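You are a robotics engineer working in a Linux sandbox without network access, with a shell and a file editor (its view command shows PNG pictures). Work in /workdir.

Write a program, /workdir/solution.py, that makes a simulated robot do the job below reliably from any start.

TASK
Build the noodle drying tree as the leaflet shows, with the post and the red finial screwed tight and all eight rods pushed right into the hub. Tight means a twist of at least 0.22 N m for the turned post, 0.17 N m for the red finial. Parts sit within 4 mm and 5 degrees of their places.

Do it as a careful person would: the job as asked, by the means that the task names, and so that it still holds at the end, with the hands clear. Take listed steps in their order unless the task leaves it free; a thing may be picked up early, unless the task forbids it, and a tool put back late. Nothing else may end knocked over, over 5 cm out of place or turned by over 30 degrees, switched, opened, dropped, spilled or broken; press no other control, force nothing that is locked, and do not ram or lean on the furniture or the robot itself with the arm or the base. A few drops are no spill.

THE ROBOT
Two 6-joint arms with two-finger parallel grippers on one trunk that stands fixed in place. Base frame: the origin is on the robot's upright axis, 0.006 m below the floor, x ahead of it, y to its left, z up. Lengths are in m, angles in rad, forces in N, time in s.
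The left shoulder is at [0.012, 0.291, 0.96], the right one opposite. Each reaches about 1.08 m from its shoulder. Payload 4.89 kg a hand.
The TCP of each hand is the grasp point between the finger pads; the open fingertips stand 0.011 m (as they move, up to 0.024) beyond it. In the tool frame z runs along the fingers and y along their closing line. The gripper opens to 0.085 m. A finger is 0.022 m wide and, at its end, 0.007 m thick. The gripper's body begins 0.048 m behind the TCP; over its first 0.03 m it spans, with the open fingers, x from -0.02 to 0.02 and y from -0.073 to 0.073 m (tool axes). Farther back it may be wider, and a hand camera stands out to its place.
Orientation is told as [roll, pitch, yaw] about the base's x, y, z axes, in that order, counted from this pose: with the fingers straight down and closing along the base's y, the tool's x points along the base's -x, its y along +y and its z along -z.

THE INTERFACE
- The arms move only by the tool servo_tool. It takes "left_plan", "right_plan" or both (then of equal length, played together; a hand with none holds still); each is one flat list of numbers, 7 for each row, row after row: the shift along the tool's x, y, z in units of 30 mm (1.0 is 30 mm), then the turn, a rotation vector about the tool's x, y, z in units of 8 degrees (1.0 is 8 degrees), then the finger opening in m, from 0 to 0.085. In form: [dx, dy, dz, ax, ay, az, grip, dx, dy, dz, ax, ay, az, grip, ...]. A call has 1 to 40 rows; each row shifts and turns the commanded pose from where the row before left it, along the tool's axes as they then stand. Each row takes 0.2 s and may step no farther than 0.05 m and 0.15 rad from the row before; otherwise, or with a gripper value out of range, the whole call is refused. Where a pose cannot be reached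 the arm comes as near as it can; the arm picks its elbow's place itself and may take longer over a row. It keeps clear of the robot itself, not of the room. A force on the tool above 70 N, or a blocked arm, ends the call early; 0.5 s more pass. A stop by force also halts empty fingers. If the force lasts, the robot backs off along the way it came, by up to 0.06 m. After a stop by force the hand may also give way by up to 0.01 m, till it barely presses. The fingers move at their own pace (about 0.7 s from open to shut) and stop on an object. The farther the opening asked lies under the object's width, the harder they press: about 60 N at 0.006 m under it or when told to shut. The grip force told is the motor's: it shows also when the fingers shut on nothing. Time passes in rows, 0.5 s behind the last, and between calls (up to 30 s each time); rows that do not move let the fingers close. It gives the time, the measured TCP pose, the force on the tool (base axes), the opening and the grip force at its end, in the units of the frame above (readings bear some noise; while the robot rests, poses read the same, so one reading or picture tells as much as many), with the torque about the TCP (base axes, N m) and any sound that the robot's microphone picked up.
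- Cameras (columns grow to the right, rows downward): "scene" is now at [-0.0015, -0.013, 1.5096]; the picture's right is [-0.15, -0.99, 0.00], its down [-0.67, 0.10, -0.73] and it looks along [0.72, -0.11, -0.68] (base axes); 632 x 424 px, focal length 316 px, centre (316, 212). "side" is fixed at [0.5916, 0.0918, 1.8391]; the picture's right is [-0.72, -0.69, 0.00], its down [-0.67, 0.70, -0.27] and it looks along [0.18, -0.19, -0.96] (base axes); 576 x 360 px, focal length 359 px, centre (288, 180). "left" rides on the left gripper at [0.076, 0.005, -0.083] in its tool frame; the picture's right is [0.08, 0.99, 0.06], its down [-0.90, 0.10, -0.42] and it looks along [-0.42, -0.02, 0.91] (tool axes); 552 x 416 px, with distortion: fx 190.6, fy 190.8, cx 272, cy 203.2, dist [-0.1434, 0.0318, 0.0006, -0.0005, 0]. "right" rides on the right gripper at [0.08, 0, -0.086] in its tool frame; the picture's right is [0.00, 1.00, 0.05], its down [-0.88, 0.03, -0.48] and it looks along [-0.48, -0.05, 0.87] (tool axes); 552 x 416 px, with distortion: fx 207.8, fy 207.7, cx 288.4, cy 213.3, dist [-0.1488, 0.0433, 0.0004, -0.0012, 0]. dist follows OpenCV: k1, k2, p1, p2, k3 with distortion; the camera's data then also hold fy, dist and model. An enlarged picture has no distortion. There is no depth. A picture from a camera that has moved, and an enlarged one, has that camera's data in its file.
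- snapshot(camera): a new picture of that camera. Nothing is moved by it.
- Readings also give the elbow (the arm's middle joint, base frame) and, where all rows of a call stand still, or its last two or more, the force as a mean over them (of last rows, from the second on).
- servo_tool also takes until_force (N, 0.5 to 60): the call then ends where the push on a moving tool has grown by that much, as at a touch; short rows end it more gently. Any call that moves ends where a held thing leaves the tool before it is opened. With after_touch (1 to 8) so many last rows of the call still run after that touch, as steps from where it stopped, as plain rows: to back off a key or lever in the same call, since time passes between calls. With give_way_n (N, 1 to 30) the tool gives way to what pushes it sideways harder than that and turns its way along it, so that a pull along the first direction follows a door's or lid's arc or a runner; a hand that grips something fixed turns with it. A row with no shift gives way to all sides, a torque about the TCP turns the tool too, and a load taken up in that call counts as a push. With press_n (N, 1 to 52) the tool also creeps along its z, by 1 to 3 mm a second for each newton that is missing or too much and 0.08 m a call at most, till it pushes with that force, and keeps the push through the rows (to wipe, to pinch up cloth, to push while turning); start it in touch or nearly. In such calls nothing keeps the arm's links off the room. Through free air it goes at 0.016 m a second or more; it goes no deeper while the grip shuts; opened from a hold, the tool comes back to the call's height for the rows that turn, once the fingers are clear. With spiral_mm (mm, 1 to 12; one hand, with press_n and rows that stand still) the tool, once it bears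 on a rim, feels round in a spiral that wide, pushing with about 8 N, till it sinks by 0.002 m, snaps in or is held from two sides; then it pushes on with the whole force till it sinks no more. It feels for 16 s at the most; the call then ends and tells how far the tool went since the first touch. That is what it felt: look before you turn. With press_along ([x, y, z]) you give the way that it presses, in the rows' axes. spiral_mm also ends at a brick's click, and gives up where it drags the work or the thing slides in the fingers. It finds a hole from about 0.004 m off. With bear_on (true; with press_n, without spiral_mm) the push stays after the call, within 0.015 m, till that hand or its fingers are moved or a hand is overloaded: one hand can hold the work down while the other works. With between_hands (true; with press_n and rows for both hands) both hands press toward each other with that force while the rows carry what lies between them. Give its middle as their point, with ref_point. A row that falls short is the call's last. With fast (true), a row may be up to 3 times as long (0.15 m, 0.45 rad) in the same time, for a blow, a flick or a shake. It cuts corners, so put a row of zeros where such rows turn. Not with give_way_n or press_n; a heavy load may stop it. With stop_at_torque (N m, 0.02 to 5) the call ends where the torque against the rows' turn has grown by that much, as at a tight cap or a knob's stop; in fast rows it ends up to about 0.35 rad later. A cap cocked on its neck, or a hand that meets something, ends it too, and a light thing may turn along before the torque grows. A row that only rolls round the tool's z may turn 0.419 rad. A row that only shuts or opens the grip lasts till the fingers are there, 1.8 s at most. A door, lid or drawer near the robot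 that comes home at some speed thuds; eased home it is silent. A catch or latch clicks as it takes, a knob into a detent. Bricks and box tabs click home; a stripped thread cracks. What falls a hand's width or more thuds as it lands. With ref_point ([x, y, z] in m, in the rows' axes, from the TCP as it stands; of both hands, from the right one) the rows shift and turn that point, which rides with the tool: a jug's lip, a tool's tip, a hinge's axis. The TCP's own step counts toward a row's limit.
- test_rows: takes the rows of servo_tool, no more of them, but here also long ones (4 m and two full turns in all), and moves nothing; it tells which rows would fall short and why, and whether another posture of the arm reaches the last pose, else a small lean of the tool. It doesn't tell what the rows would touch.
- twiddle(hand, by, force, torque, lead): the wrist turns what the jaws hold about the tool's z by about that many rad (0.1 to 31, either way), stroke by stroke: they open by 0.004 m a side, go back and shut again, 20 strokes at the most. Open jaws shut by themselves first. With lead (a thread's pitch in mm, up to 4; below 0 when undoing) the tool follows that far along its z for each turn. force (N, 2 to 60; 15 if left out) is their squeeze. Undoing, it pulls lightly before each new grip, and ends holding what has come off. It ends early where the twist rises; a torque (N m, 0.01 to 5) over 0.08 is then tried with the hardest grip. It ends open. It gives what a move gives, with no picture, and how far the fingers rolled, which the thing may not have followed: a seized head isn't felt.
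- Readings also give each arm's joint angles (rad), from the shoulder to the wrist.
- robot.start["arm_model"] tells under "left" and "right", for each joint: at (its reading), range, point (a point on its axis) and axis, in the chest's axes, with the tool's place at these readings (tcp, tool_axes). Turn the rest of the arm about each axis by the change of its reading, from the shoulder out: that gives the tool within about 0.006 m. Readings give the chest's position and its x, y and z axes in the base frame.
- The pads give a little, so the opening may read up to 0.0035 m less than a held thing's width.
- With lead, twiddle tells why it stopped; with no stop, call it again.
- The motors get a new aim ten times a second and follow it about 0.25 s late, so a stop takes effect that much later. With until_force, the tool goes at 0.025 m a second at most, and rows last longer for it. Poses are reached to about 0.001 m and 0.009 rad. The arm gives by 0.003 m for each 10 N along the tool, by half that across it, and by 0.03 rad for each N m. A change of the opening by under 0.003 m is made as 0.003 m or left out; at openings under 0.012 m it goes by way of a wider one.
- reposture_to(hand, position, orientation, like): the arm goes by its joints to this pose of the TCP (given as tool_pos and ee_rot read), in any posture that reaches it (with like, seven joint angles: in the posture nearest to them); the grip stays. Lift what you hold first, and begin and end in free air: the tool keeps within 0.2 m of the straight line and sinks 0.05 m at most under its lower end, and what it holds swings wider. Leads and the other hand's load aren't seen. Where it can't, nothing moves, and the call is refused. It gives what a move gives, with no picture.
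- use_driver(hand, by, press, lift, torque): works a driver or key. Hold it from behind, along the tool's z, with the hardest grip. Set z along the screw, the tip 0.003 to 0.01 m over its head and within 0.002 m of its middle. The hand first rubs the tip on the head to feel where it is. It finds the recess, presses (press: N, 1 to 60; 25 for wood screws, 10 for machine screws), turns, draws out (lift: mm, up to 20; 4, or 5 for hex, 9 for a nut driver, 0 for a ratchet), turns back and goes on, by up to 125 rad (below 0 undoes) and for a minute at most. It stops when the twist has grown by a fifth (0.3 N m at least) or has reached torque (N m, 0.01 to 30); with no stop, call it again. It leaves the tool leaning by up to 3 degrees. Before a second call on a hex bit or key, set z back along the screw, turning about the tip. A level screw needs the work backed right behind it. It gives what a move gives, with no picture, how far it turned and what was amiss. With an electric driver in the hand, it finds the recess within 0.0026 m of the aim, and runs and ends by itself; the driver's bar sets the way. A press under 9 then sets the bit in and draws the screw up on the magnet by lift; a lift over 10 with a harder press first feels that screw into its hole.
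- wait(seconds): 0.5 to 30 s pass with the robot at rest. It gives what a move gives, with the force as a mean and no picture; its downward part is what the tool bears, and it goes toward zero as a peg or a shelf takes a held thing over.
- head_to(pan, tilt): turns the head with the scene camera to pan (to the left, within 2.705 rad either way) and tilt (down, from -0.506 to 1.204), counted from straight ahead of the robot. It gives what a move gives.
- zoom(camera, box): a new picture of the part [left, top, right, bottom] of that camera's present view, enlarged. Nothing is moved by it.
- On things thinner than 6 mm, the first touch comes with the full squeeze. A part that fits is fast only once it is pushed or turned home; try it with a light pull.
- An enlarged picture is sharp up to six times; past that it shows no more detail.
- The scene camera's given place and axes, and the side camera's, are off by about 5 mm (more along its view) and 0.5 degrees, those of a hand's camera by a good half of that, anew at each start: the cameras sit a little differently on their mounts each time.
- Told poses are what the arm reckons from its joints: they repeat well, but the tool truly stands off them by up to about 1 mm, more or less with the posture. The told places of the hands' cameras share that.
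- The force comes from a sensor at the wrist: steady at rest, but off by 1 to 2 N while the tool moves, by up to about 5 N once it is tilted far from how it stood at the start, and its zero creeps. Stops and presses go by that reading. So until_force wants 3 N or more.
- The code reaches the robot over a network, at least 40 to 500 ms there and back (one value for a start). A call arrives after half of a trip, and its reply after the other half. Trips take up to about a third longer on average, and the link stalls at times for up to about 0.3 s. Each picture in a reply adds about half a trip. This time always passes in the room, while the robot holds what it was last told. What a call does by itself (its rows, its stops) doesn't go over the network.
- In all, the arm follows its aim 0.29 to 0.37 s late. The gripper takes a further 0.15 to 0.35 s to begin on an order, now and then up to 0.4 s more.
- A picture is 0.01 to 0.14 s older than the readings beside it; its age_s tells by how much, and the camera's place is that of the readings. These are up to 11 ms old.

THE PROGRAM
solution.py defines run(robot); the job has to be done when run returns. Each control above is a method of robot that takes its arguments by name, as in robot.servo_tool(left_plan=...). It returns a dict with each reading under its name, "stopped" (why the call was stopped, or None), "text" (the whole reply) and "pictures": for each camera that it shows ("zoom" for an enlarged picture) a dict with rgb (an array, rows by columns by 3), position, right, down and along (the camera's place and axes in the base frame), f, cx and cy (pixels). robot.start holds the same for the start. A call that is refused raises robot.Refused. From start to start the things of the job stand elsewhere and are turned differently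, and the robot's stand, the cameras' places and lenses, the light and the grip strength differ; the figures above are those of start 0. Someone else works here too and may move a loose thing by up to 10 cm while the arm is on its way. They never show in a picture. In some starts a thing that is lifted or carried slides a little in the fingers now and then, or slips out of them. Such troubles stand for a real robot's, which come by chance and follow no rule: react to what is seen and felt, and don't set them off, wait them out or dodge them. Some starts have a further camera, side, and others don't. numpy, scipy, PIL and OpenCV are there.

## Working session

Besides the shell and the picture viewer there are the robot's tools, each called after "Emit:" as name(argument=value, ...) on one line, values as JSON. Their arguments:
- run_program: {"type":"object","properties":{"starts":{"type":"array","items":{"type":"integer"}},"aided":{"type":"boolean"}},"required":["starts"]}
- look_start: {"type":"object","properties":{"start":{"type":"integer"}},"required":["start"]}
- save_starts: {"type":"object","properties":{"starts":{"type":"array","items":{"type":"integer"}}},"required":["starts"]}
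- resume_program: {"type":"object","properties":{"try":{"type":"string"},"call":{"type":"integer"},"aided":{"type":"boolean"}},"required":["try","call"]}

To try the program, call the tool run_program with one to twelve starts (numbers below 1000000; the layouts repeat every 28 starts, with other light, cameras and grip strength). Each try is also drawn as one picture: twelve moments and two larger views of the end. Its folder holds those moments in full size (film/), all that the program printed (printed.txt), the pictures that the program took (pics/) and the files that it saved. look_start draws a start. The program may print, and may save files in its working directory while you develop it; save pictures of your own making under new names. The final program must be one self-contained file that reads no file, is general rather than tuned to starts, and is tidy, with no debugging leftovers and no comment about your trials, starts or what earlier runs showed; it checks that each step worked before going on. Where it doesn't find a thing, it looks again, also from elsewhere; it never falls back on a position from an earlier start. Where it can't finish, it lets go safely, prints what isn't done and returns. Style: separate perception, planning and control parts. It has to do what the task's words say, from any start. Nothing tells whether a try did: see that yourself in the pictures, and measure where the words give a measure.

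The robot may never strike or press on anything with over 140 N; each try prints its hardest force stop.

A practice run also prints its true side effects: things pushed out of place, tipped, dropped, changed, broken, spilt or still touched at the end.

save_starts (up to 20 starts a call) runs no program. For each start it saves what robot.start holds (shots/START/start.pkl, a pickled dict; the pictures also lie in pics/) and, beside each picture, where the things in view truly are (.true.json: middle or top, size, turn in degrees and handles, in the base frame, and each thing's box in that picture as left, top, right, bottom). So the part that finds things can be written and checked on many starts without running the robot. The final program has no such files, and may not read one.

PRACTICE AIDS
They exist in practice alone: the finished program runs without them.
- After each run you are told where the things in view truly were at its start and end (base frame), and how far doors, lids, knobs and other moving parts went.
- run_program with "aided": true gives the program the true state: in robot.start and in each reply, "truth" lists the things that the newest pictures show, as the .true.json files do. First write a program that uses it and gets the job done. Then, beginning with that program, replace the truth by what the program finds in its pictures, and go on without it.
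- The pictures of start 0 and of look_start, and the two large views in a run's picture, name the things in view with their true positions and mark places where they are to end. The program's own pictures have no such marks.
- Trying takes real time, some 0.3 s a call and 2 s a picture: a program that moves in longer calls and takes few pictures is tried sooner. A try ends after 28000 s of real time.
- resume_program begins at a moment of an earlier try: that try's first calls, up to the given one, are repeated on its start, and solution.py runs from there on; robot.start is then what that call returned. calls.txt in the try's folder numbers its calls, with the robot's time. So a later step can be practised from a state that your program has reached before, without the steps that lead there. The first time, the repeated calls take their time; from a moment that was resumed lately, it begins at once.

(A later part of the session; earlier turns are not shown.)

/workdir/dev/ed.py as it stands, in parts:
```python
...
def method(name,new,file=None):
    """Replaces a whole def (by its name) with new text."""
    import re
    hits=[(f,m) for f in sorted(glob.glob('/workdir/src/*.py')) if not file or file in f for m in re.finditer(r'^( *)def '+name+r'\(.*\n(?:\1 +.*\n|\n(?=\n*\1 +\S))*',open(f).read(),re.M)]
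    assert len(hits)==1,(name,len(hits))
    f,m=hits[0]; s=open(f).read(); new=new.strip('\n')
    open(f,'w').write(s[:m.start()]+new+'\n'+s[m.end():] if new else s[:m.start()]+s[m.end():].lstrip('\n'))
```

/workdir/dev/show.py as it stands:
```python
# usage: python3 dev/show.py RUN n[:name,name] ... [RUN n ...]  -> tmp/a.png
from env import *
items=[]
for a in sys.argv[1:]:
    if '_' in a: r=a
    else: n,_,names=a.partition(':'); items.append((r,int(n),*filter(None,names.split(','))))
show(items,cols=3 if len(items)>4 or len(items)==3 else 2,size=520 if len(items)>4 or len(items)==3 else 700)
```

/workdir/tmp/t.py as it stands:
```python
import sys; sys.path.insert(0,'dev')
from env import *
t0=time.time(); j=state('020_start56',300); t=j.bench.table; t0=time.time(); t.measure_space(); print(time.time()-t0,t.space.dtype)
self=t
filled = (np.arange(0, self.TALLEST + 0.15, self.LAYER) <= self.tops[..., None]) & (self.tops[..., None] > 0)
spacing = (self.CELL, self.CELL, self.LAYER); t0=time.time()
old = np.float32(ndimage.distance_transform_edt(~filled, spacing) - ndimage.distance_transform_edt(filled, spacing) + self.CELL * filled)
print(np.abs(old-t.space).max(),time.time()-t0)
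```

```bash
cd /workdir && dev/lg 020_start57 140 175 200; echo; grep -n "=====" runs/020_start57/log.txt | head -5; dev/lg 020_start57 215 500 230 | grep -v closed | head -70
```

```text
[142]   force [-1.8  0.7  6.3]
[144]   twists [0.   0.18 0.18 0.18 0.17 0.17 0.18 0.17 0.19 0.18 0.18 0.19 0.18 0.36] drift -0.01001
[146] tight, gap left 0
[146] ===== putting the hub on the post 285.1
[147] take hub right cost 3.154 at [-0.004  0.     0.029] [ 0.259  0.    -0.966] tool [ 0.244  0.084 -0.966]
[149] lying hub 0.9405 [-0.085 -0.06   0.003]
[151] reach right [-0.086 -0.047  0.003] [ 0.169  0.384 -0.023] None
[152] closed 0.0001528 45.6 [ 0.3  0.2 -0.9]
[154] held hub 0.9939 [10.8  0.2 41.9] [ 0.001  0.01  -0.009]
[155] held hub 0.9455 [10.5  0.2 43. ] [ 0.     0.016 -0.007]
[155] TROUBLE the hub is not seen in the right hand
[161] inspect [1. 1.] [0.706 0.195 0.756]
[161] gap post 0.742 -0.5261 1
[166] found again? hub [ 0.913 -0.034  0.762] [0.005 0.012 1.   ] 0.7393
[166] take hub right cost 3.144 at [-0.004  0.     0.029] [ 0.259  0.    -0.966] tool [ 0.24   0.073 -0.968]
[168] lying hub 0.9302 [0.4 1.4 0. ]
[170] reach right [0.4 1.4 0. ] [-0.022 -1.189 -0.427] None
[171] closed 0.0001528 36.9 [ 0.   0.1 -0.5]
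[173] held hub 0.8516 [-0.167  0.217 -0.174] [-0.003 -0.007  0.001]
[173] mounting cost 1.165 [ 0.18   0.176 -0.968]
[175] tree [0.992 0.944] [-0.067  0.752  0.632]

1:[0] ===== finding the parts 0
5:[56] ===== screwing the post into the foot 56
45:[146] ===== putting the hub on the post 285.1
67:[186] ===== screwing the finial on 361.5
136:[463] ===== pushing rod 1 in 823.5
[215] stroke -5.011 0.007925 [4. 0. 0.] [-0.066  0.422  0.   ] False
[220] stroke -5 0.03984 [-0.8  0.  -3.9] [ 0.01  -0.706  0.   ] False
[226] stroke -5.002 0.0236 [5.8 0.7 0.3] [0.087 0.967 0.   ] False
[231] stroke -5 0.02097 [ 1.  -3.  -0.1] [ 0.241 -0.588  0.   ] False
[237] stroke -5.005 0.008682 [ 3.5  1.7 -0.5] [-0.321  0.118  0.   ] False
[242] stroke -5.005 0.01929 [2.9 1.3 0.2] [-0.156  0.505  0.   ] False
[247] stroke -5.006 -0.01966 [ 0.4  0.6 -5.6] [ 0.313 -0.072  0.   ] False
[253] stroke -0.495 -0.1199 [-0.3  0.5 -0.2] [ 0.207 -0.33   0.   ] True
[282]   force [-0.4  0.8  3.8]
[284]   twists [ 0.    0.09  0.12  0.11  0.12  0.08  0.1   0.11  0.12  0.28  0.25  0.24  0.21  0.2   0.18  0.16  0.1   0.08  0.11  0.09  0.05  0.06  0.04 -0.06] drift 0.0004081
[288] stroke -0.035 -0.1193 [0.2 0.9 0. ] [ 0.026 -0.023  0.   ] True
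[317]   force [-1.1  0.1  6. ]
[319]   twists [ 0.    0.06  0.11  0.1   0.07  0.1   0.1   0.1   0.07  0.07  0.1   0.1   0.1   0.1   0.2   0.16  0.17  0.12  0.07  0.1   0.05  0.06  0.04 -0.06] drift -0.01026
[323] stroke -0.028 -0.12 [ 0.1  0.1 -0.3] [-0.021  0.003  0.   ] True
[354]   force [-0.5  1.5  6.2]
[356]   twists [ 0.    0.11  0.01  0.11  0.12  0.11  0.14  0.13  0.13  0.12  0.11  0.12  0.1   0.18  0.16  0.18  0.14  0.13  0.12  0.11  0.07  0.06  0.03 -0.05 -0.08 -0.06] drift 0.01056
[360] stroke -0.01799 -0.09997 [0.5 0.6 0.1] [ 0.009 -0.018  0.   ] True
[390]   force [0.2 0.8 5.8]
[392]   twists [ 0.    0.12  0.1   0.12  0.06  0.08  0.1   0.06  0.11  0.1   0.1   0.11  0.1   0.14  0.18  0.13  0.11  0.13  0.12  0.1   0.06  0.04  0.03  0.01 -0.12] drift 0.0002217
[396] stroke -0.026 -0.1098 [0.  0.7 0.2] [ 0.014 -0.019  0.   ] True
[428]   force [0.  1.3 4.1]
[430]   twists [ 0.    0.13  0.11  0.11  0.11  0.13  0.09  0.11  0.14  0.23  0.26  0.26  0.23  0.19  0.21  0.18  0.17  0.13  0.16  0.05  0.08  0.09  0.07  0.04 -0.05 -0.06  0.04] drift -0.0001245
[434] stroke -0.016 -0.1102 [-1.7  2.4  0.4] [0.034 0.022 0.   ] True
[438] TROUBLE the finial does not get tight
[438] screw left 0.72 -3 0.03704 [ 0.  0. -1.]
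[440] tree [ 1. nan  1.] [-0.011  0.095  0.306]
[442] reach left [-0.011  0.095  0.306] [-0.019 -0.076  0.467] None
[445] stroke -0.035 -0.1 [0.  0.9 0.7] [-0.007  0.007  0.   ] True
[459]   force [-1.6  1.3  8.6]
[461]   twists [0.   0.   0.1  0.11 0.1  0.1  0.12 0.22 0.38] drift 0.01011
[463] tight, gap left 0
[463] ===== pushing rod 1 in 823.5
[463] rod costs [0.425 0.43 ]
[463] take rod left cost 0.4254 at [-0.015  0.    -0.002] [0.991 0.    0.131] tool [ 0.114  0.07  -0.991]
[465] lying rod 1 [ 2.2  0.3 -0.7]
[467] reach left [ 2.3  0.3 -0.7] [ 1.209 -0.183 -0.465] None
[470] held rod 0.962 [-0.862 -0.144  0.665] [ 0.    -0.003  0.001]
[470] mounting cost -0.2035 [ 0.09   0.09  -0.992]
[472] tree [0.8 nan 1. ] [ 0.586  0.304 -0.217]
[473] held rod 0.9076 [-0.296  0.144 -0.003] [-0.     0.004 -0.   ]
[476] joint [0.899 0.775 1.    0.971] [-0.205  0.086  0.328] [-0.153  0.377  0.024] [-0.003  0.004  0.001]
[478] push [ 0.654 -0.269  0.017] [ 1.1  1.6 -0.9] True
[479] push [ 0.55  -0.333 -0.053] [ 1.2  1.3 -0.8] True
[482] ===== pushing rod 2 in 855.6
[482] rod costs [0.425 1.275]
[482] take rod left cost 0.4253 at [-0.015 -0.    -0.002] [0.991 0.    0.131] tool [ 0.114  0.069 -0.991]
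[484] lying rod 1 [ 1.9 -1.1 -0. ]
[486] reach left [ 1.9 -1.1 -0. ] [0.718 0.193 0.088] None
[489] held rod 0.9656 [-1.007  0.081  0.435] [-0.     0.006 -0.   ]
[489] mounting cost -0.2194 [-0.     0.136 -0.991]
[491] tree [0.9 nan 1. ] [-0.806 -0.545  0.058]
[492] held rod 0.8955 [ 0.152  0.272 -0.378] [-0.    -0.009  0.002]
[495] joint [0.911 0.958 0.953 0.993] [-0.171  0.229 -0.563] [ 0.191  0.127 -0.372] [-0.011  0.     0.002]
[497] push [0.377 0.074 0.454] [ 0.4  2.3 -0.3] True
[498] push [0.387 0.173 0.454] [ 0.2  2.3 -0.5] True
```

```bash
cd /workdir && python3 - <<'E'
import sys; sys.path.insert(0,'dev'); from ed import *
method('measure_space','''
    def measure_space(self):
        """Tabulates the distance to the clutter; it is negative inside."""
        levels = np.arange(0, self.TALLEST + 0.15, self.LAYER, dtype=np.float32)
        filled = (levels[:, None, None] <= self.tops) & (self.tops > 0)

        def distance_to(cells):
            flat = np.dstack([cv2.distanceTransform(np.uint8(~layer), cv2.DIST_L2, 0) for layer in cells])
            squares = (flat.clip(0, 1000) * self.CELL) ** 2
            return np.sqrt(np.dstack([np.min(squares + (levels - level) ** 2, -1) for level in levels]))

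        self.space = distance_to(filled) - np.maximum(distance_to(~filled) - self.CELL, 0)
''')
E
python3 tmp/t.py; dev/lg 020_start57 200 214 200; cat > dev/tw.py <<'E'
import sys,pickle,numpy as np
r,a,b=sys.argv[1],int(sys.argv[2]),int(sys.argv[3])
st,C=pickle.load(open(f'/workdir/runs/{r}/record.pkl','rb'))
for i in range(a-1,b):
    n,kw,x=C[i]
    if n!='servo_tool': continue
    h='left' if 'left_plan' in kw else 'right'
    tr=[(t['name'][:9],t.get('turn_deg',t.get('turn'))) for t in x.get('truth',[]) if any(k in t['name'] for k in('finial','foot','post'))][:3] if isinstance(x.get('truth'),list) else ''
    print(i+1,x[h+'_tool_pos'],x[h+'_ee_rot'],x[h+'_opening'],x[h+'_finger_force'],x[h+'_ft_force'],x[h+'_moment'],*[t[1] for t in tr])
E
python3 dev/tw.py 020_start57 253 290
```

```text
3.180574417114258 float32
0.012 1.135756492614746
[201] push [-0.4  0.4  7.2] [-1.1  0.6 -1.1] True
[202] push [-0.4  0.4  7.2] [-1.4  0.1 -1. ] True
[203] first stroke 6.909 [-1.5 -1.7  5.5] None
[204] pull [ 0.1 -0.1  0. ] [-1.4 -0.2 -2.9] True
[205] pull [0. 0. 0.] [-1.5 -0.8 -2.8] True
[207] screw left 0.02 -5 0.03704 [ 0.  0. -1.]
[210] tree [ 1. nan  1.] [ 0.012 -0.617 -0.361]
[212] reach left [ 0.012 -0.617 -0.361] [ 0.063  0.724 -0.53 ] None
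[214] closed -0.0006371 17.6 [2.8 0.9 2. ]
253 [0.7065, 0.1964, 0.9894] [-0.002, -0.002, 1.916] 0.0368 16.3 [-0.3, 0.5, -0.2] [-0.04, -0.06, -0.12] None None None
254 [0.7065, 0.1964, 0.9894] [-0.003, -0.002, 1.927] 0.048 0.1 [0.0, 0.2, -0.2] [-0.03, 0.0, 0.0] None None None
255 [0.7065, 0.1964, 0.9894] [-0.002, -0.002, 2.423] 0.048 0.1 [0.0, 0.4, 0.0] [-0.06, 0.0, 0.01] None None None
256 [0.7065, 0.1964, 0.9894] [-0.002, -0.002, 2.421] 0.048 0.0 [0.2, 0.1, 0.2] [-0.01, 0.02, 0.01] None None None
257 [0.7065, 0.1964, 0.9903] [0.003, 0.005, 2.412] 0.048 0.0 [-0.4, 0.3, -0.1] [-0.04, -0.06, 0.01] None None None
258 [0.7068, 0.1957, 0.9904] [0.003, 0.005, 2.412] 0.0368 44.8 [-0.2, 0.6, 0.1] [-0.06, -0.05, 0.01] None None None
259 [0.7069, 0.1957, 0.9904] [0.003, 0.005, 2.412] 0.0368 45.4 [-0.6, 0.8, 5.8] [-0.05, 0.03, 0.01] None None None
260 [0.7069, 0.1956, 0.9905] [0.003, 0.005, 2.407] 0.0368 44.9 [-1.1, 0.8, 6.3] [-0.07, 0.03, 0.1] None None None
261 [0.7069, 0.1956, 0.9905] [0.002, 0.002, 2.391] 0.0368 45.1 [-1.0, 0.7, 5.9] [-0.19, 0.07, 0.13] None None None
262 [0.7069, 0.1956, 0.9905] [0.005, 0.003, 2.381] 0.0368 44.6 [-0.5, 0.7, 6.1] [-0.09, 0.16, 0.12] None None None
263 [0.7069, 0.1956, 0.9905] [0.005, 0.002, 2.37] 0.0368 44.7 [-0.9, 1.3, 6.1] [-0.09, 0.14, 0.13] None None None
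264 [0.7069, 0.1957, 0.9905] [0.009, 0.003, 2.363] 0.0368 45.0 [-1.3, 1.1, 6.1] [-0.14, 0.07, 0.09] None None None
265 [0.7067, 0.1957, 0.9904] [0.005, 0.007, 2.348] 0.0368 45.1 [-0.5, 0.5, 6.1] [-0.09, 0.12, 0.11] None None None
266 [0.7068, 0.1956, 0.9904] [0.005, 0.005, 2.337] 0.0368 44.9 [-0.8, 0.8, 6.2] [-0.09, 0.13, 0.12] None None None
267 [0.7069, 0.1956, 0.9904] [0.005, 0.002, 2.328] 0.0368 45.3 [-1.3, 0.8, 6.0] [-0.18, 0.08, 0.13] None None None
268 [0.7069, 0.1957, 0.9904] [0.006, 0.004, 2.318] 0.0368 45.3 [-1.1, 1.0, 5.9] [-0.08, 0.05, 0.29] None None None
269 [0.7069, 0.1957, 0.9903] [0.004, 0.004, 2.307] 0.0368 45.2 [-1.0, 0.7, 6.0] [-0.05, 0.03, 0.26] None None None
270 [0.7069, 0.1957, 0.9903] [0.003, 0.004, 2.297] 0.0368 44.6 [-1.0, 0.4, 6.3] [-0.01, 0.02, 0.25] None None None
271 [0.7068, 0.1957, 0.9903] [0.003, 0.005, 2.286] 0.0368 45.2 [-0.8, 0.3, 6.2] [-0.01, 0.06, 0.22] None None None
272 [0.7068, 0.1957, 0.9902] [0.004, 0.005, 2.274] 0.0368 44.9 [-0.6, 0.5, 6.0] [-0.05, 0.07, 0.21] None None None
273 [0.7068, 0.1957, 0.9902] [0.003, 0.007, 2.262] 0.0368 44.7 [-0.9, 0.7, 5.7] [-0.08, 0.0, 0.19] None None None
274 [0.7068, 0.1957, 0.9901] [0.002, 0.007, 2.25] 0.0368 44.8 [-0.4, 1.2, 5.7] [-0.13, 0.05, 0.17] None None None
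275 [0.7068, 0.1956, 0.9901] [0.002, 0.009, 2.236] 0.0368 44.5 [-0.2, 0.8, 5.9] [-0.12, 0.08, 0.11] None None None
276 [0.7068, 0.1956, 0.99] [0.0, 0.003, 2.229] 0.0368 43.8 [-1.0, 1.1, 6.3] [-0.16, 0.03, 0.09] None None None
277 [0.7067, 0.1956, 0.9899] [-0.002, 0.005, 2.213] 0.0364 43.6 [-0.8, 0.8, 6.4] [-0.07, -0.01, 0.12] None None None
278 [0.7067, 0.1956, 0.9899] [-0.002, 0.005, 2.206] 0.0364 44.1 [-0.5, 0.7, 6.3] [-0.05, 0.03, 0.1] None None None
279 [0.7068, 0.1956, 0.9899] [0.002, 0.005, 2.19] 0.0364 43.4 [-0.9, 0.9, 4.1] [-0.07, -0.06, 0.06] None None None
280 [0.7068, 0.1956, 0.9899] [0.002, 0.006, 2.182] 0.0364 43.0 [-0.4, 0.7, 4.1] [-0.08, 0.04, 0.07] None None None
281 [0.7067, 0.1956, 0.99] [0.002, 0.007, 2.175] 0.0364 42.9 [-0.4, 0.8, 4.3] [-0.09, 0.03, 0.05] None None None
282 [0.7067, 0.1956, 0.99] [0.002, 0.007, 2.152] 0.0364 42.0 [-0.4, 0.8, 3.8] [-0.08, -0.03, -0.05] None None None
283 [0.7068, 0.1957, 0.99] [-0.002, 0.005, 2.15] 0.036 41.6 [0.0, 0.7, -0.1] [0.0, -0.11, -0.13] None None None
284 [0.7071, 0.1955, 0.9909] [0.003, 0.002, 2.156] 0.048 0.1 [0.4, 0.5, -0.3] [-0.09, 0.06, 0.01] None None None
285 [0.7071, 0.1947, 0.9909] [0.003, 0.002, 2.409] 0.048 0.1 [0.0, 0.8, 0.1] [-0.1, 0.0, 0.01] None None None
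286 [0.7072, 0.1958, 0.991] [0.003, 0.002, 2.409] 0.048 0.0 [-0.2, 0.3, 0.2] [-0.04, -0.04, 0.01] None None None
287 [0.7072, 0.1957, 0.9911] [0.002, 0.002, 2.409] 0.0368 16.6 [-0.1, 0.6, 2.8] [-0.05, -0.01, 0.02] None None None
288 [0.7072, 0.1957, 0.991] [0.0, 0.002, 2.374] 0.0368 16.8 [0.2, 0.9, 0.0] [-0.08, -0.06, -0.12] None None None
289 [0.7072, 0.1957, 0.991] [0.0, 0.002, 2.376] 0.048 0.0 [-0.1, 0.6, 0.0] [-0.07, -0.02, 0.01] None None None
290 [0.7072, 0.1957, 0.991] [0.0, 0.002, 2.412] 0.048 0.0 [0.1, 0.6, -0.6] [-0.09, 0.01, 0.01] None None None
```

```bash
cd /workdir && for s in 64 62 66 72; do grep -A2 "twists" runs/020_start$s/log.txt | grep -v "=====\|closed" | tr -s ' ' | cut -c1-420; echo; done; dev/lg 020_start65 440 580 170 | grep -v "^\[[0-9]*\] push" | cut -c1-150
```

```text
[203] twists [0. 0.12 0.12 0.15 0.14 0.16 0.16 0.18 0.17 0.18 0.19 0.22 0.23 0.22 0.22 0.23 0.24 0.25 0.26 0.28 0.26 0.25 0.27 0.29 0.29 0.32 0.32 0.32 0.33 0.32 0.33 0.31 0.3 0.3 0.33 0.44] drift 4.22e-05
[205] tight, gap left 0.2131
--
[274] twists [ 0. -0.01 0. 0. 0. 0. 0.02] drift -0.0001473
[278] stroke -1.496 0.01007 [ 0. -0.1 0.1] [-0.545 0.409 0. ] False
--
[446] twists [ 0. 0.12 0.1 0.07 0.1 0.11 0.07 0.07 0.11 0.06 0.06 0.12 0.12 0.11 0.13 0.13 0.1 0.14 0.15 0.17 0.15 0.17 0.17 0.18 0.18 0.21 0.2 0.19 0.19 0.17 0.13 0.1 0.09 0.08 -0.07 -0.11 -0.07 0.07 0.13 0.16 0.2 0.21 0.19 0.17 0.17 0.17 0.19 0.17 0.21
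 0.32] drift -0.01992
[448] tight, gap left 0.8431

[156] twists [0. 0.18 0.19 0.2 0.21 0.23 0.23 0.24 0.24 0.25 0.26 0.25 0.28 0.28 0.3 0.3 0.3 0.32 0.34 0.36 0.37 0.37 0.38 0.38 0.38 0.37 0.37 0.36 0.36 0.35 0.37 0.36 0.39 0.38 0.53] drift 8.117e-05
[158] tight, gap left 0
--
[279] twists [0. 0.11 0.12 0.14 0.14 0.14 0.17 0.18 0.18 0.18 0.19 0.2 0.2 0.19 0.2 0.21 0.18 0.21 0.24 0.22 0.23 0.23 0.21 0.2 0.21 0.21 0.21 0.2 0.22 0.22 0.2 0.2 0.41] drift 0.0007284
[281] tight, gap left 0.3064

[139] twists [0. 0.12 0.13 0.13 0.14 0.14 0.14 0.14 0.15 0.16 0.16 0.18 0.17 0.19 0.19 0.19 0.2 0.19 0.19 0.2 0.2 0.22 0.2 0.19 0.2 0.2 0.2 0.42] drift 0.01963
[141] tight, gap left 0
--
[278] twists [0. 0.19 0.2 0.19 0.2 0.19 0.2 0.19 0.19 0.18 0.18 0.22 0.23 0.24 0.26 0.25 0.26 0.26 0.26 0.26 0.21 0.29 0.27 0.29 0.31 0.31 0.26 0.32 0.32 0.33 0.31 0.33 0.32 0.31 0.34 0.53] drift -0.009808
[280] tight, gap left 0

[149] twists [0. 0.14 0.15 0.14 0.16 0.16 0.17 0.17 0.18 0.17 0.17 0.18 0.2 0.19 0.21 0.2 0.19 0.21 0.2 0.2 0.2 0.2 0.19 0.21 0.2 0.2 0.23 0.16 0.16 0.19 0.19 0.24 0.26 0.31 0.32 0.4 ] drift 0.009499
[151] tight, gap left 0.2798
--
[279] twists [0. 0.1 0.08 0.1 0.11 0.11 0.09 0.11 0.11 0.12 0.12 0.12 0.12 0.11 0.11 0.13 0.11 0.12 0.11 0.11 0.1 0.1 0.11 0.09 0.18 0.22 0.26 0.25 0.34] drift -0.01045
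[281] tight, gap left 0.9545

[444] lean -2.848 [-0.032  0.293 -0.7  ]
[449] lean -2.827 [-0.01   0.095 -0.2  ]
[454] lean -2.142 [-0.029  0.269 -0.6  ]
[459] lean -3.722 [ 0.    -0.001  0.2  ]
[464] lean -3.579 [ 0.042 -0.386 -0.7  ]
[469] lean -2.451 [-0.036  0.336  0.2  ]
[474] lean -3.888 [ 0.035 -0.319 -0.5  ]
[476] TROUBLE the rod did not go in
[476] mounting cost 0.3353 [ 0.103 -0.566 -0.818]
[478] tree [0.8 nan 0.5] [ 0.483 -0.136 -0.71 ]
[479] held rod 0.8692 [0.13  0.132 0.637] [ 0.    -0.001 -0.   ]
[482] joint [0.937 0.787 1.    0.991] [ 0.339 -0.212 -0.73 ] [-0.869  0.43   0.336] [-0.    -0.004  0.007]
[486] lean -2.903 [ 0.018 -0.147  0.2  ]
[492] lean -4.341 [-0.   0.1  1.7]
[497] lean -2.72 [ 0.1 -0.8  1.4]
[502] lean -2.809 [-0.2  1.6 -0.9]
[507] lean -2.117 [-0.102  0.847  0.8  ]
[509] TROUBLE the rod did not go in
[516] inspect [1.    0.949 0.983 0.993] [0.698 0.027 0.764]
[516] gap post 0.9915 -0.2126 1
[516] gap hub 0.9923 0.07071 1
[516] gap finial 0.9819 -0.0132 1
[516] gap rod 0.9691 3.029 -0.04597
[516] gap rod 0.7694 -6.67 0.05187
[516] gap rod 0.8507 -0.00593 -0.02916
[516] gap rod 0.9679 1.965 -0.01513
[516] gap rod 0.8466 0.5169 -0.04231
[516] gap rod 0.9752 -0.6168 -0.01375
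[516] gap rod 1 -3.404 -0.009584
[516] mounting cost 1.233 [ 0.033  0.002 -0.999]
[518] tree [0.9 nan 1. ] [ 0.129  0.26  -0.235]
[519] held rod 0.9012 [ 0.296 -0.091  0.015] [-0.     0.003  0.002]
[522] joint [0.942 0.679 0.972 0.983] [ 0.444 -0.095  0.016] [ 0.391 -0.38  -0.097] [ 0.001 -0.     0.001]
[523] held rod 0.9167 [ 0.048 -0.054 -0.165] [-0.     0.001  0.001]
[526] joint [0.926 0.579 0.944 0.983] [-0.099  0.143 -0.524] [-0.008  0.288  0.034] [ 0.    -0.002 -0.001]
[527] held rod 0.9113 [ 0.048 -0.054 -0.169] [-0.     0.001  0.   ]
[530] joint [0.916 0.763 0.528 0.983] [ 0.04   0.115 -0.544] [ 0.036 -0.511  0.002] [ 0.001 -0.002 -0.   ]
[534] lean -3.055 [ 0.053 -0.722  0.5  ]
[539] lean -2.749 [ 0.058 -0.8    1.1  ]
[545] lean -3.696 [ 0.1 -1.6  2.2]
[551] lean -1.647 [-0.042  0.58   0.9  ]
[553] TROUBLE the rod did not go in
[553] mounting cost 2.829 [ 0.034  0.    -0.999]
[555] tree [0.7 nan 1. ] [-0.888  0.467 -0.016]
[556] held rod 0.8913 [ 0.137  0.663 -0.425] [ 0.001  0.012 -0.001]
[559] joint [0.935 0.904 0.861 0.983] [ 0.327 -0.867  0.773] [ 0.448  0.001 -0.235] [ 0.003  0.009 -0.001]
[563] lean -2.997 [0.003 0.236 0.3  ]
[568] lean -3.502 [-0.002 -0.158 -0.1  ]
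[573] lean -2.994 [ 0.006  0.536 -0.4  ]
[578] lean -2.502 [-0.002 -0.17  -0.3  ]
```

```bash
cd /workdir && dev/lg 020_start65 425 500 170 | cut -c1-150; dev/lg 020_start65 578 660 150
```

```text
[426] tree [0.4 nan 0.9] [ 0.723 -0.339  0.192]
[427] held rod 0.859 [-0.155  0.226 -0.024] [0.    0.013 0.002]
[430] joint [0.921 0.761 0.909 0.991] [0.1 0.5 3.1] [-0.182  0.249 -0.258] [-0.002  0.033 -0.008]
[432] push [-0.7  0.3 26.8] [1.2 1.3 0. ] True
[433] push [-0.7  0.1 26.6] [ 1.4  1.2 -0.5] True
[434] lean -2.706 [ 0.01  -0.092 -0.8  ]
[437] push [-0.   0.5 26.5] [ 1.4  1.3 -0.2] True
[438] push [-0.   0.3 26.5] [ 1.2  0.8 -0.5] True
[439] lean -3.093 [ 0.025 -0.233 -0.5  ]
[442] push [-0.2  0.1 26.6] [ 1.5  0.3 -0.8] True
[443] push [-0.1 -0.  26.6] [ 1.4  0.9 -0.8] True
[444] lean -2.848 [-0.032  0.293 -0.7  ]
[447] push [-0.7  0.1 26.6] [ 1.4  1.  -0.1] True
[448] push [-0.7 -0.1 26.5] [ 1.2  1.1 -0.2] True
[449] lean -2.827 [-0.01   0.095 -0.2  ]
[452] push [-1.1  0.7 26.6] [ 1.6  1.1 -0.5] True
[453] push [-0.8  0.5 26.6] [ 0.9  1.  -0.6] True
[454] lean -2.142 [-0.029  0.269 -0.6  ]
[457] push [-0.7  0.3 26.7] [ 1.2  1.2 -0.7] True
[458] push [-0.6  0.1 26.7] [ 1.4  0.9 -0.4] True
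[459] lean -3.722 [ 0.    -0.001  0.2  ]
[462] push [-0.8  0.4 26.6] [ 2.4  1.2 -0.5] True
[463] push [-0.8  0.3 26.6] [ 1.5  0.9 -0.8] True
[464] lean -3.579 [ 0.042 -0.386 -0.7  ]
[467] push [-1.1  0.7 26.3] [ 1.9  0.6 -1.1] True
[468] push [-0.8  0.5 26.1] [ 1.1  1.2 -0.1] True
[469] lean -2.451 [-0.036  0.336  0.2  ]
[472] push [-0.9  0.7 26.6] [ 2.2  1.1 -0.3] True
[473] push [-0.9  0.5 26.6] [ 2.1  0.7 -0.4] True
[474] lean -3.888 [ 0.035 -0.319 -0.5  ]
[476] TROUBLE the rod did not go in
[476] mounting cost 0.3353 [ 0.103 -0.566 -0.818]
[478] tree [0.8 nan 0.5] [ 0.483 -0.136 -0.71 ]
[479] held rod 0.8692 [0.13  0.132 0.637] [ 0.    -0.001 -0.   ]
[482] joint [0.937 0.787 1.    0.991] [ 0.339 -0.212 -0.73 ] [-0.869  0.43   0.336] [-0.    -0.004  0.007]
[484] push [-0.8  0.4 27. ] [ 2.5  0.7 -0.8] True
[485] push [-0.8  0.2 27. ] [ 1.8  0.9 -0.3] True
[486] lean -2.903 [ 0.018 -0.147  0.2  ]
[489] push [-0.7 -0.  26.8] [ 1.9  0.5 -0.9] True
[490] push [ 0.5 -0.1 26.1] [ 1.3  0.6 -0.7] True
[491] push [-0.  -0.3 26. ] [ 2.6  0.2 -0.2] True
[492] lean -4.341 [-0.   0.1  1.7]
[495] push [-0.8  0.1 16.9] [ 1.2  0.7 -0.1] True
[496] push [-0.7  0.2 16.7] [ 2.   0.4 -0.6] True
[497] lean -2.72 [ 0.1 -0.8  1.4]
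[500] push [-1.2  0.1 16.6] [ 1.1  1.3 -0.9] True
[578] lean -2.502 [-0.002 -0.17  -0.3  ]
[581] push [ 0.2  0.1 26.6] [ 0.9  1.  -1. ] True
[582] push [-0.3 -0.1 26.6] [ 0.9  0.9 -0.7] True
[583] lean -2.991 [ 0.009  0.736 -0.7  ]
[586] push [ 0.3 -0.  26.5] [ 1.   0.3 -0.2] True
[587] push [ 0.2 -0.2 26.5] [ 1.   1.3 -0.3] True
[588] lean -3.188 [0.  1.  1.4]
[591] push [-0.  -0.7 26.4] [ 0.4  0.7 -1. ] True
[592] push [ 0.1 -0.3 26.4] [1.5 1.1 0. ] True
[593] lean -2.991 [0.009 0.736 0.1  ]
[596] push [-0.06   0.226  0.204] [ 1.5  1.2 -0.2] True
[597] push [-0.06   0.125  0.303] [ 0.7  0.7 -0.4] True
[600] ===== checking the rods 1388
[607] inspect [1.    0.978 0.947 0.986] [0.698 0.027 0.763]
[607] gap post 0.92 0.06462 1
[607] gap hub 0.9665 -0.02863 1
[607] gap finial 0.9726 0.379 1
[607] gap rod 0.9733 4.616 -0.05222
[607] gap rod 0.8709 -17.97 0.03696
[607] gap rod 0.7732 -9.987 -0.1105
[607] gap rod 0.9206 2.497 -0.03986
[607] gap rod 0.8176 3.705 -0.004618
[607] gap rod 0.9638 0.9149 -0.04626
[607] gap rod 1 0.3277 -0.01221
[607] gap rod 0.9829 -2.121 -0.01526
[609] tree [0.974 0.909 0.901] [0.  0.7 1.4]
[611] reach left [-0.6  1.3  1.4] [0.009 0.553 0.246] None
[612] closed -0.0006267 32.4 [-0.5  0.7 -0.3]
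[613] push [-0.1 -0.7 14.7] [ 0.9  1.  -0.2] True
[623] inspect [1.    0.977 0.982 0.979] [0.698 0.027 0.764]
[623] gap post 0.9701 0.0895 1
[623] gap hub 0.9807 -0.04008 1
[623] gap finial 0.9789 0.2962 1
[623] gap rod 0.9256 3.582 -0.04906
[623] gap rod 0.8405 -18.22 0.0372
[623] gap rod 0.7726 -10.22 -0.1121
[623] gap rod 0.9746 2.704 -0.04218
[623] gap rod 0.8177 3.974 -0.00333
[623] gap rod 0.96 0.881 -0.04604
[623] gap rod 1 0.4522 -0.01282
[623] gap rod 0.9923 -1.914 -0.01577
[625] tree [0.969 0.82  0.842] [-0.036 -0.519 -0.313]
[627] reach left [-0.869  0.427 -0.313] [-0.74  -0.381 -0.165] None
[628] closed -0.0001267 32 [-0.6  0.2  0. ]
[629] push [ 0.  -0.3 13.9] [-1.   0.6 -0.1] True
[630] push [ 0.1 -0.3 13.8] [-1.6  0.4 -0.2] True
[640] inspect [1.    0.977 0.991 0.986] [0.698 0.027 0.764]
[640] gap post 1 0.006299 1
[640] gap hub 0.9886 0.1218 1
[640] gap finial 0.9789 -0.271 1
[640] gap rod 0.859 3.51 -0.05077
[640] gap rod 0.8534 -18.81 0.038
[640] gap rod 0.7432 -10.7 -0.111
[640] gap rod 0.9298 2.333 -0.04041
[640] gap rod 0.8564 -2.654 -0.002661
[640] gap rod 0.9737 0.443 -0.04689
[640] gap rod 1 -0.07544 -0.01304
[640] gap rod 0.9961 -2.138 -0.01495
[642] tree [0.964 0.818 0.822] [ 0.061 -0.434 -0.594]
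[644] reach left [ 1.6 -0.5 -0.6] [ 0.378 -0.048  0.574] None
[645] closed -0.0006267 32.3 [-0.9  0.5  0.1]
[646] push [-0.1 -0.2 13.3] [ 0.3  1.5 -0.5] True
[647] push [-0.1  0.1 13.2] [ 0.3  1.8 -0.4] True
[657] inspect [1.    0.992 0.991 0.986] [0.698 0.027 0.764]
[657] gap post 0.9762 -0.03346 1
[657] gap hub 0.9921 0.08155 1
[657] gap finial 0.9536 -0.07847 1
[657] gap rod 0.9641 3.258 -0.04795
[657] gap rod 0.8684 -18.6 0.03746
[657] gap rod 0.76 -10.84 -0.1136
[657] gap rod 0.9561 0.676 -0.03379
[657] gap rod 0.8528 -2.701 -0.0005719
[657] gap rod 0.9671 0.3704 -0.04706
[657] gap rod 0.9091 0.3859 -0.01256
[657] gap rod 0.9961 -2.018 -0.01582
```

```bash
cd /workdir && python3 dev/show.py 020_start65 439 440 481 482 558 559
```

```text
Traceback (most recent call last):
  File "/workdir/dev/show.py", line 7, in <module>
    show(items,cols=3 if len(items)>4 or len(items)==3 else 2,size=520 if len(items)>4 or len(items)==3 else 700)
    ~~~~^^^^^^^^^^^^^^^^^^^^^^^^^^^^^^^^^^^^^^^^^^^^^^^^^^^^^^^^^^^^^^^^^^^^^^^^^^^^^^^^^^^^^^^^^^^^^^^^^^^^^^^^^
  File "/workdir/dev/env.py", line 63, in show
    v,j=shot(run,n); ims.append(draw(v,[p for p in j.bench.parts if not p.lost and (not names or p.shape.name in names) and v.frames(apply(p.where(v.tools),p.shape.mesh)).any()],crop,size))
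        ~~~~^^^^^^^
  File "/workdir/dev/env.py", line 57, in shot
    v=View(list(r['pictures'].values())[0],j.rig.lenses[kw['camera']],j.rig.tools,np.concatenate([j.rig.balls(h) for h in HANDS]))
           ~~~~~~~~~~~~~~~~~~~~~~~~~~~~^^^
IndexError: list index out of range
```

View /workdir/tmp/a.png

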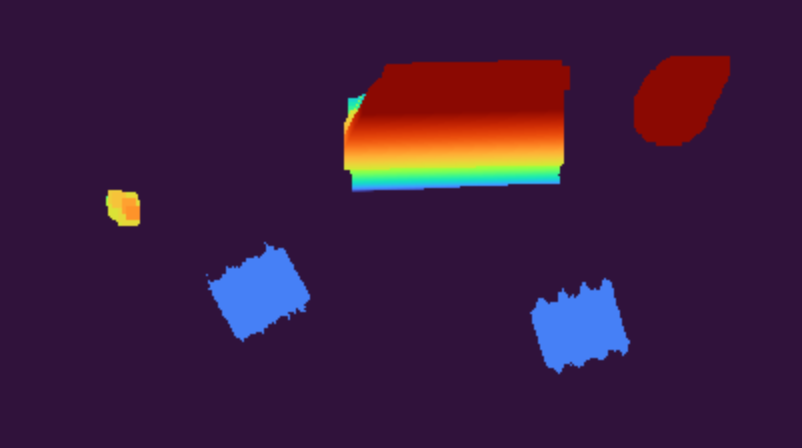

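```bash
cd /workdir && python3 dev/show.py 020_start65 429 430 558 559 && cat dev/gaps.py dev/vs.py | head -50; python3 dev/gaps.py 020_start65 020_start57 020_start64 020_start72 020_start74 | cut -c1-200
```

```text
# usage: python3 dev/gaps.py RUN... -> measured gaps at the last check, and true ones
import sys,pickle,re,numpy as np
for run in sys.argv[1:]:
    st,C=pickle.load(open(f'runs/{run}/record.pkl','rb')); L=open(f'runs/{run}/log.txt').read(); S=pickle.load(open(f'runs/{run}/states.pkl','rb'))[-1]['parts']
    G=re.findall(r'\[(\d+)\] gap rod (\S+) (\S+)',L)[-8:]
    if not G: continue
    T=C[int(G[-1][0])-1][2]['truth']; foot=[t for t in T if t['name']=='marble foot'][0]; s=float(re.search(r'survey (\S+)',L)[1]); hub=np.array([t for t in T if 'hub' in t['name']][0]['centre'])
    W=lambda i:S[i][2] if S[i][3] is None else W(S[i][3])@S[i][2]
    R=np.array([t['centre'] for t in T if t['name']=='drying rod']); out=[]
    for g,i in zip(G,[i for i,p in enumerate(S) if p[0]=='rod']):
        c=R[np.argmin(np.linalg.norm(R-W(i)[:3,3],axis=1))]; out.append(f'{float(g[1]):.2f}:{float(g[2]):.1f}/{np.linalg.norm((c-hub)[:2])*1000-103.5*s:.1f}')
    print(run,*out)
# usage: python3 dev/vs.py RUN... -> belief minus truth (mm) of hub and held rod at each rod joint, and how the push ended
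import sys,re,pickle; sys.path.insert(0,'dev')
from env import *
for run in sys.argv[1:]:
    st,C=pickle.load(open(f'runs/{run}/record.pkl','rb')); S=pickle.load(open(f'runs/{run}/states.pkl','rb'))
    L=open(f'runs/{run}/log.txt').read().split('\n'); print(run)
    j=state(run,60)
    for k,l in enumerate(L):
        m=re.match(r'\[(\d+)\] joint',l)
        if not m: continue
        n=int(m[1]); P=S[n]['parts']
        for i in range(n-1,0,-1):
            if 'left_tool_pos' in C[i][2]: j.rig.read(C[i][2]); break
        def W(i):
            c=P[i][3]; return P[i][2] if c is None else (j.rig.tools[c] if c in HANDS else W(c))@P[i][2]
        held=[i for i,p in enumerate(P) if p[3] in HANDS]
        if not held or P[held[0]][0]!='rod': continue
        T=C[n-1][2]['truth']+C[n-2][2]['truth']; rod=W(held[0]); hub=W(2)
        th=[t for t in T if 'hub' in t['name']]; tr=min((t for t in T if t['name']=='drying rod'),key=lambda t:norm(np.array(t['centre'])-place(rod)))
        a=axis(rod)*np.sign(axis(rod)@(place(hub)-place(rod)))
        p=[x for x in L[k+1:k+5] if ' push ' in x]
        print(n,'hub',np.round((place(hub)-th[0]['centre'])*1000,1) if th else None,'yaw',round(float(wrap(np.degrees(bearing(axis(hub,0)))-th[0]['yaw'],45)),1) if th else None,'rod',np.round((place(rod)-tr['centre'])*1000,1),'tip up',round(a[2]*85,1),'tilt',tr['tilt'],'span',round((tr['foot_top_z'][1]-tr['foot_top_z'][0])*1000),'brg',round(np.degrees(bearing(-a))),re.search(r'push (\[.*?\])',p[-1])[1] if p else '')
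020_start65 0.96:3.3/1.5 0.87:-18.6/1.1 0.76:-10.8/1.2 0.96:0.7/1.2 0.85:-2.7/0.3 0.97:0.4/2.9 0.91:0.4/1.3 1.00:-2.0/0.8
020_start57 0.95:0.9/1.0 0.84:0.5/0.2 0.98:1.2/0.1 0.86:-1.1/0.1 0.99:-0.4/0.2 1.00:0.4/1.1 0.84:0.0/1.7 0.84:-0.5/1.1
020_start64 1.00:-0.1/1.0 0.99:0.9/0.4 0.95:0.1/0.4 0.91:-1.0/0.5 1.00:0.7/1.9 0.94:1.1/1.7 0.98:0.9/0.6 0.99:0.3/1.4
020_start72 0.97:-0.7/0.3 0.99:-2.1/0.8 1.00:0.7/0.6 0.96:-0.0/1.7 0.83:0.2/0.8 1.00:1.0/0.9 0.93:0.6/1.0 1.00:1.2/0.8
020_start74 0.96:0.3/0.6 0.93:-1.0/0.6 1.00:0.7/1.6 0.97:-1.1/1.5 0.98:0.7/1.3 0.98:-0.4/0.5 0.85:-0.3/-0.1 1.00:-0.8/0.6
```

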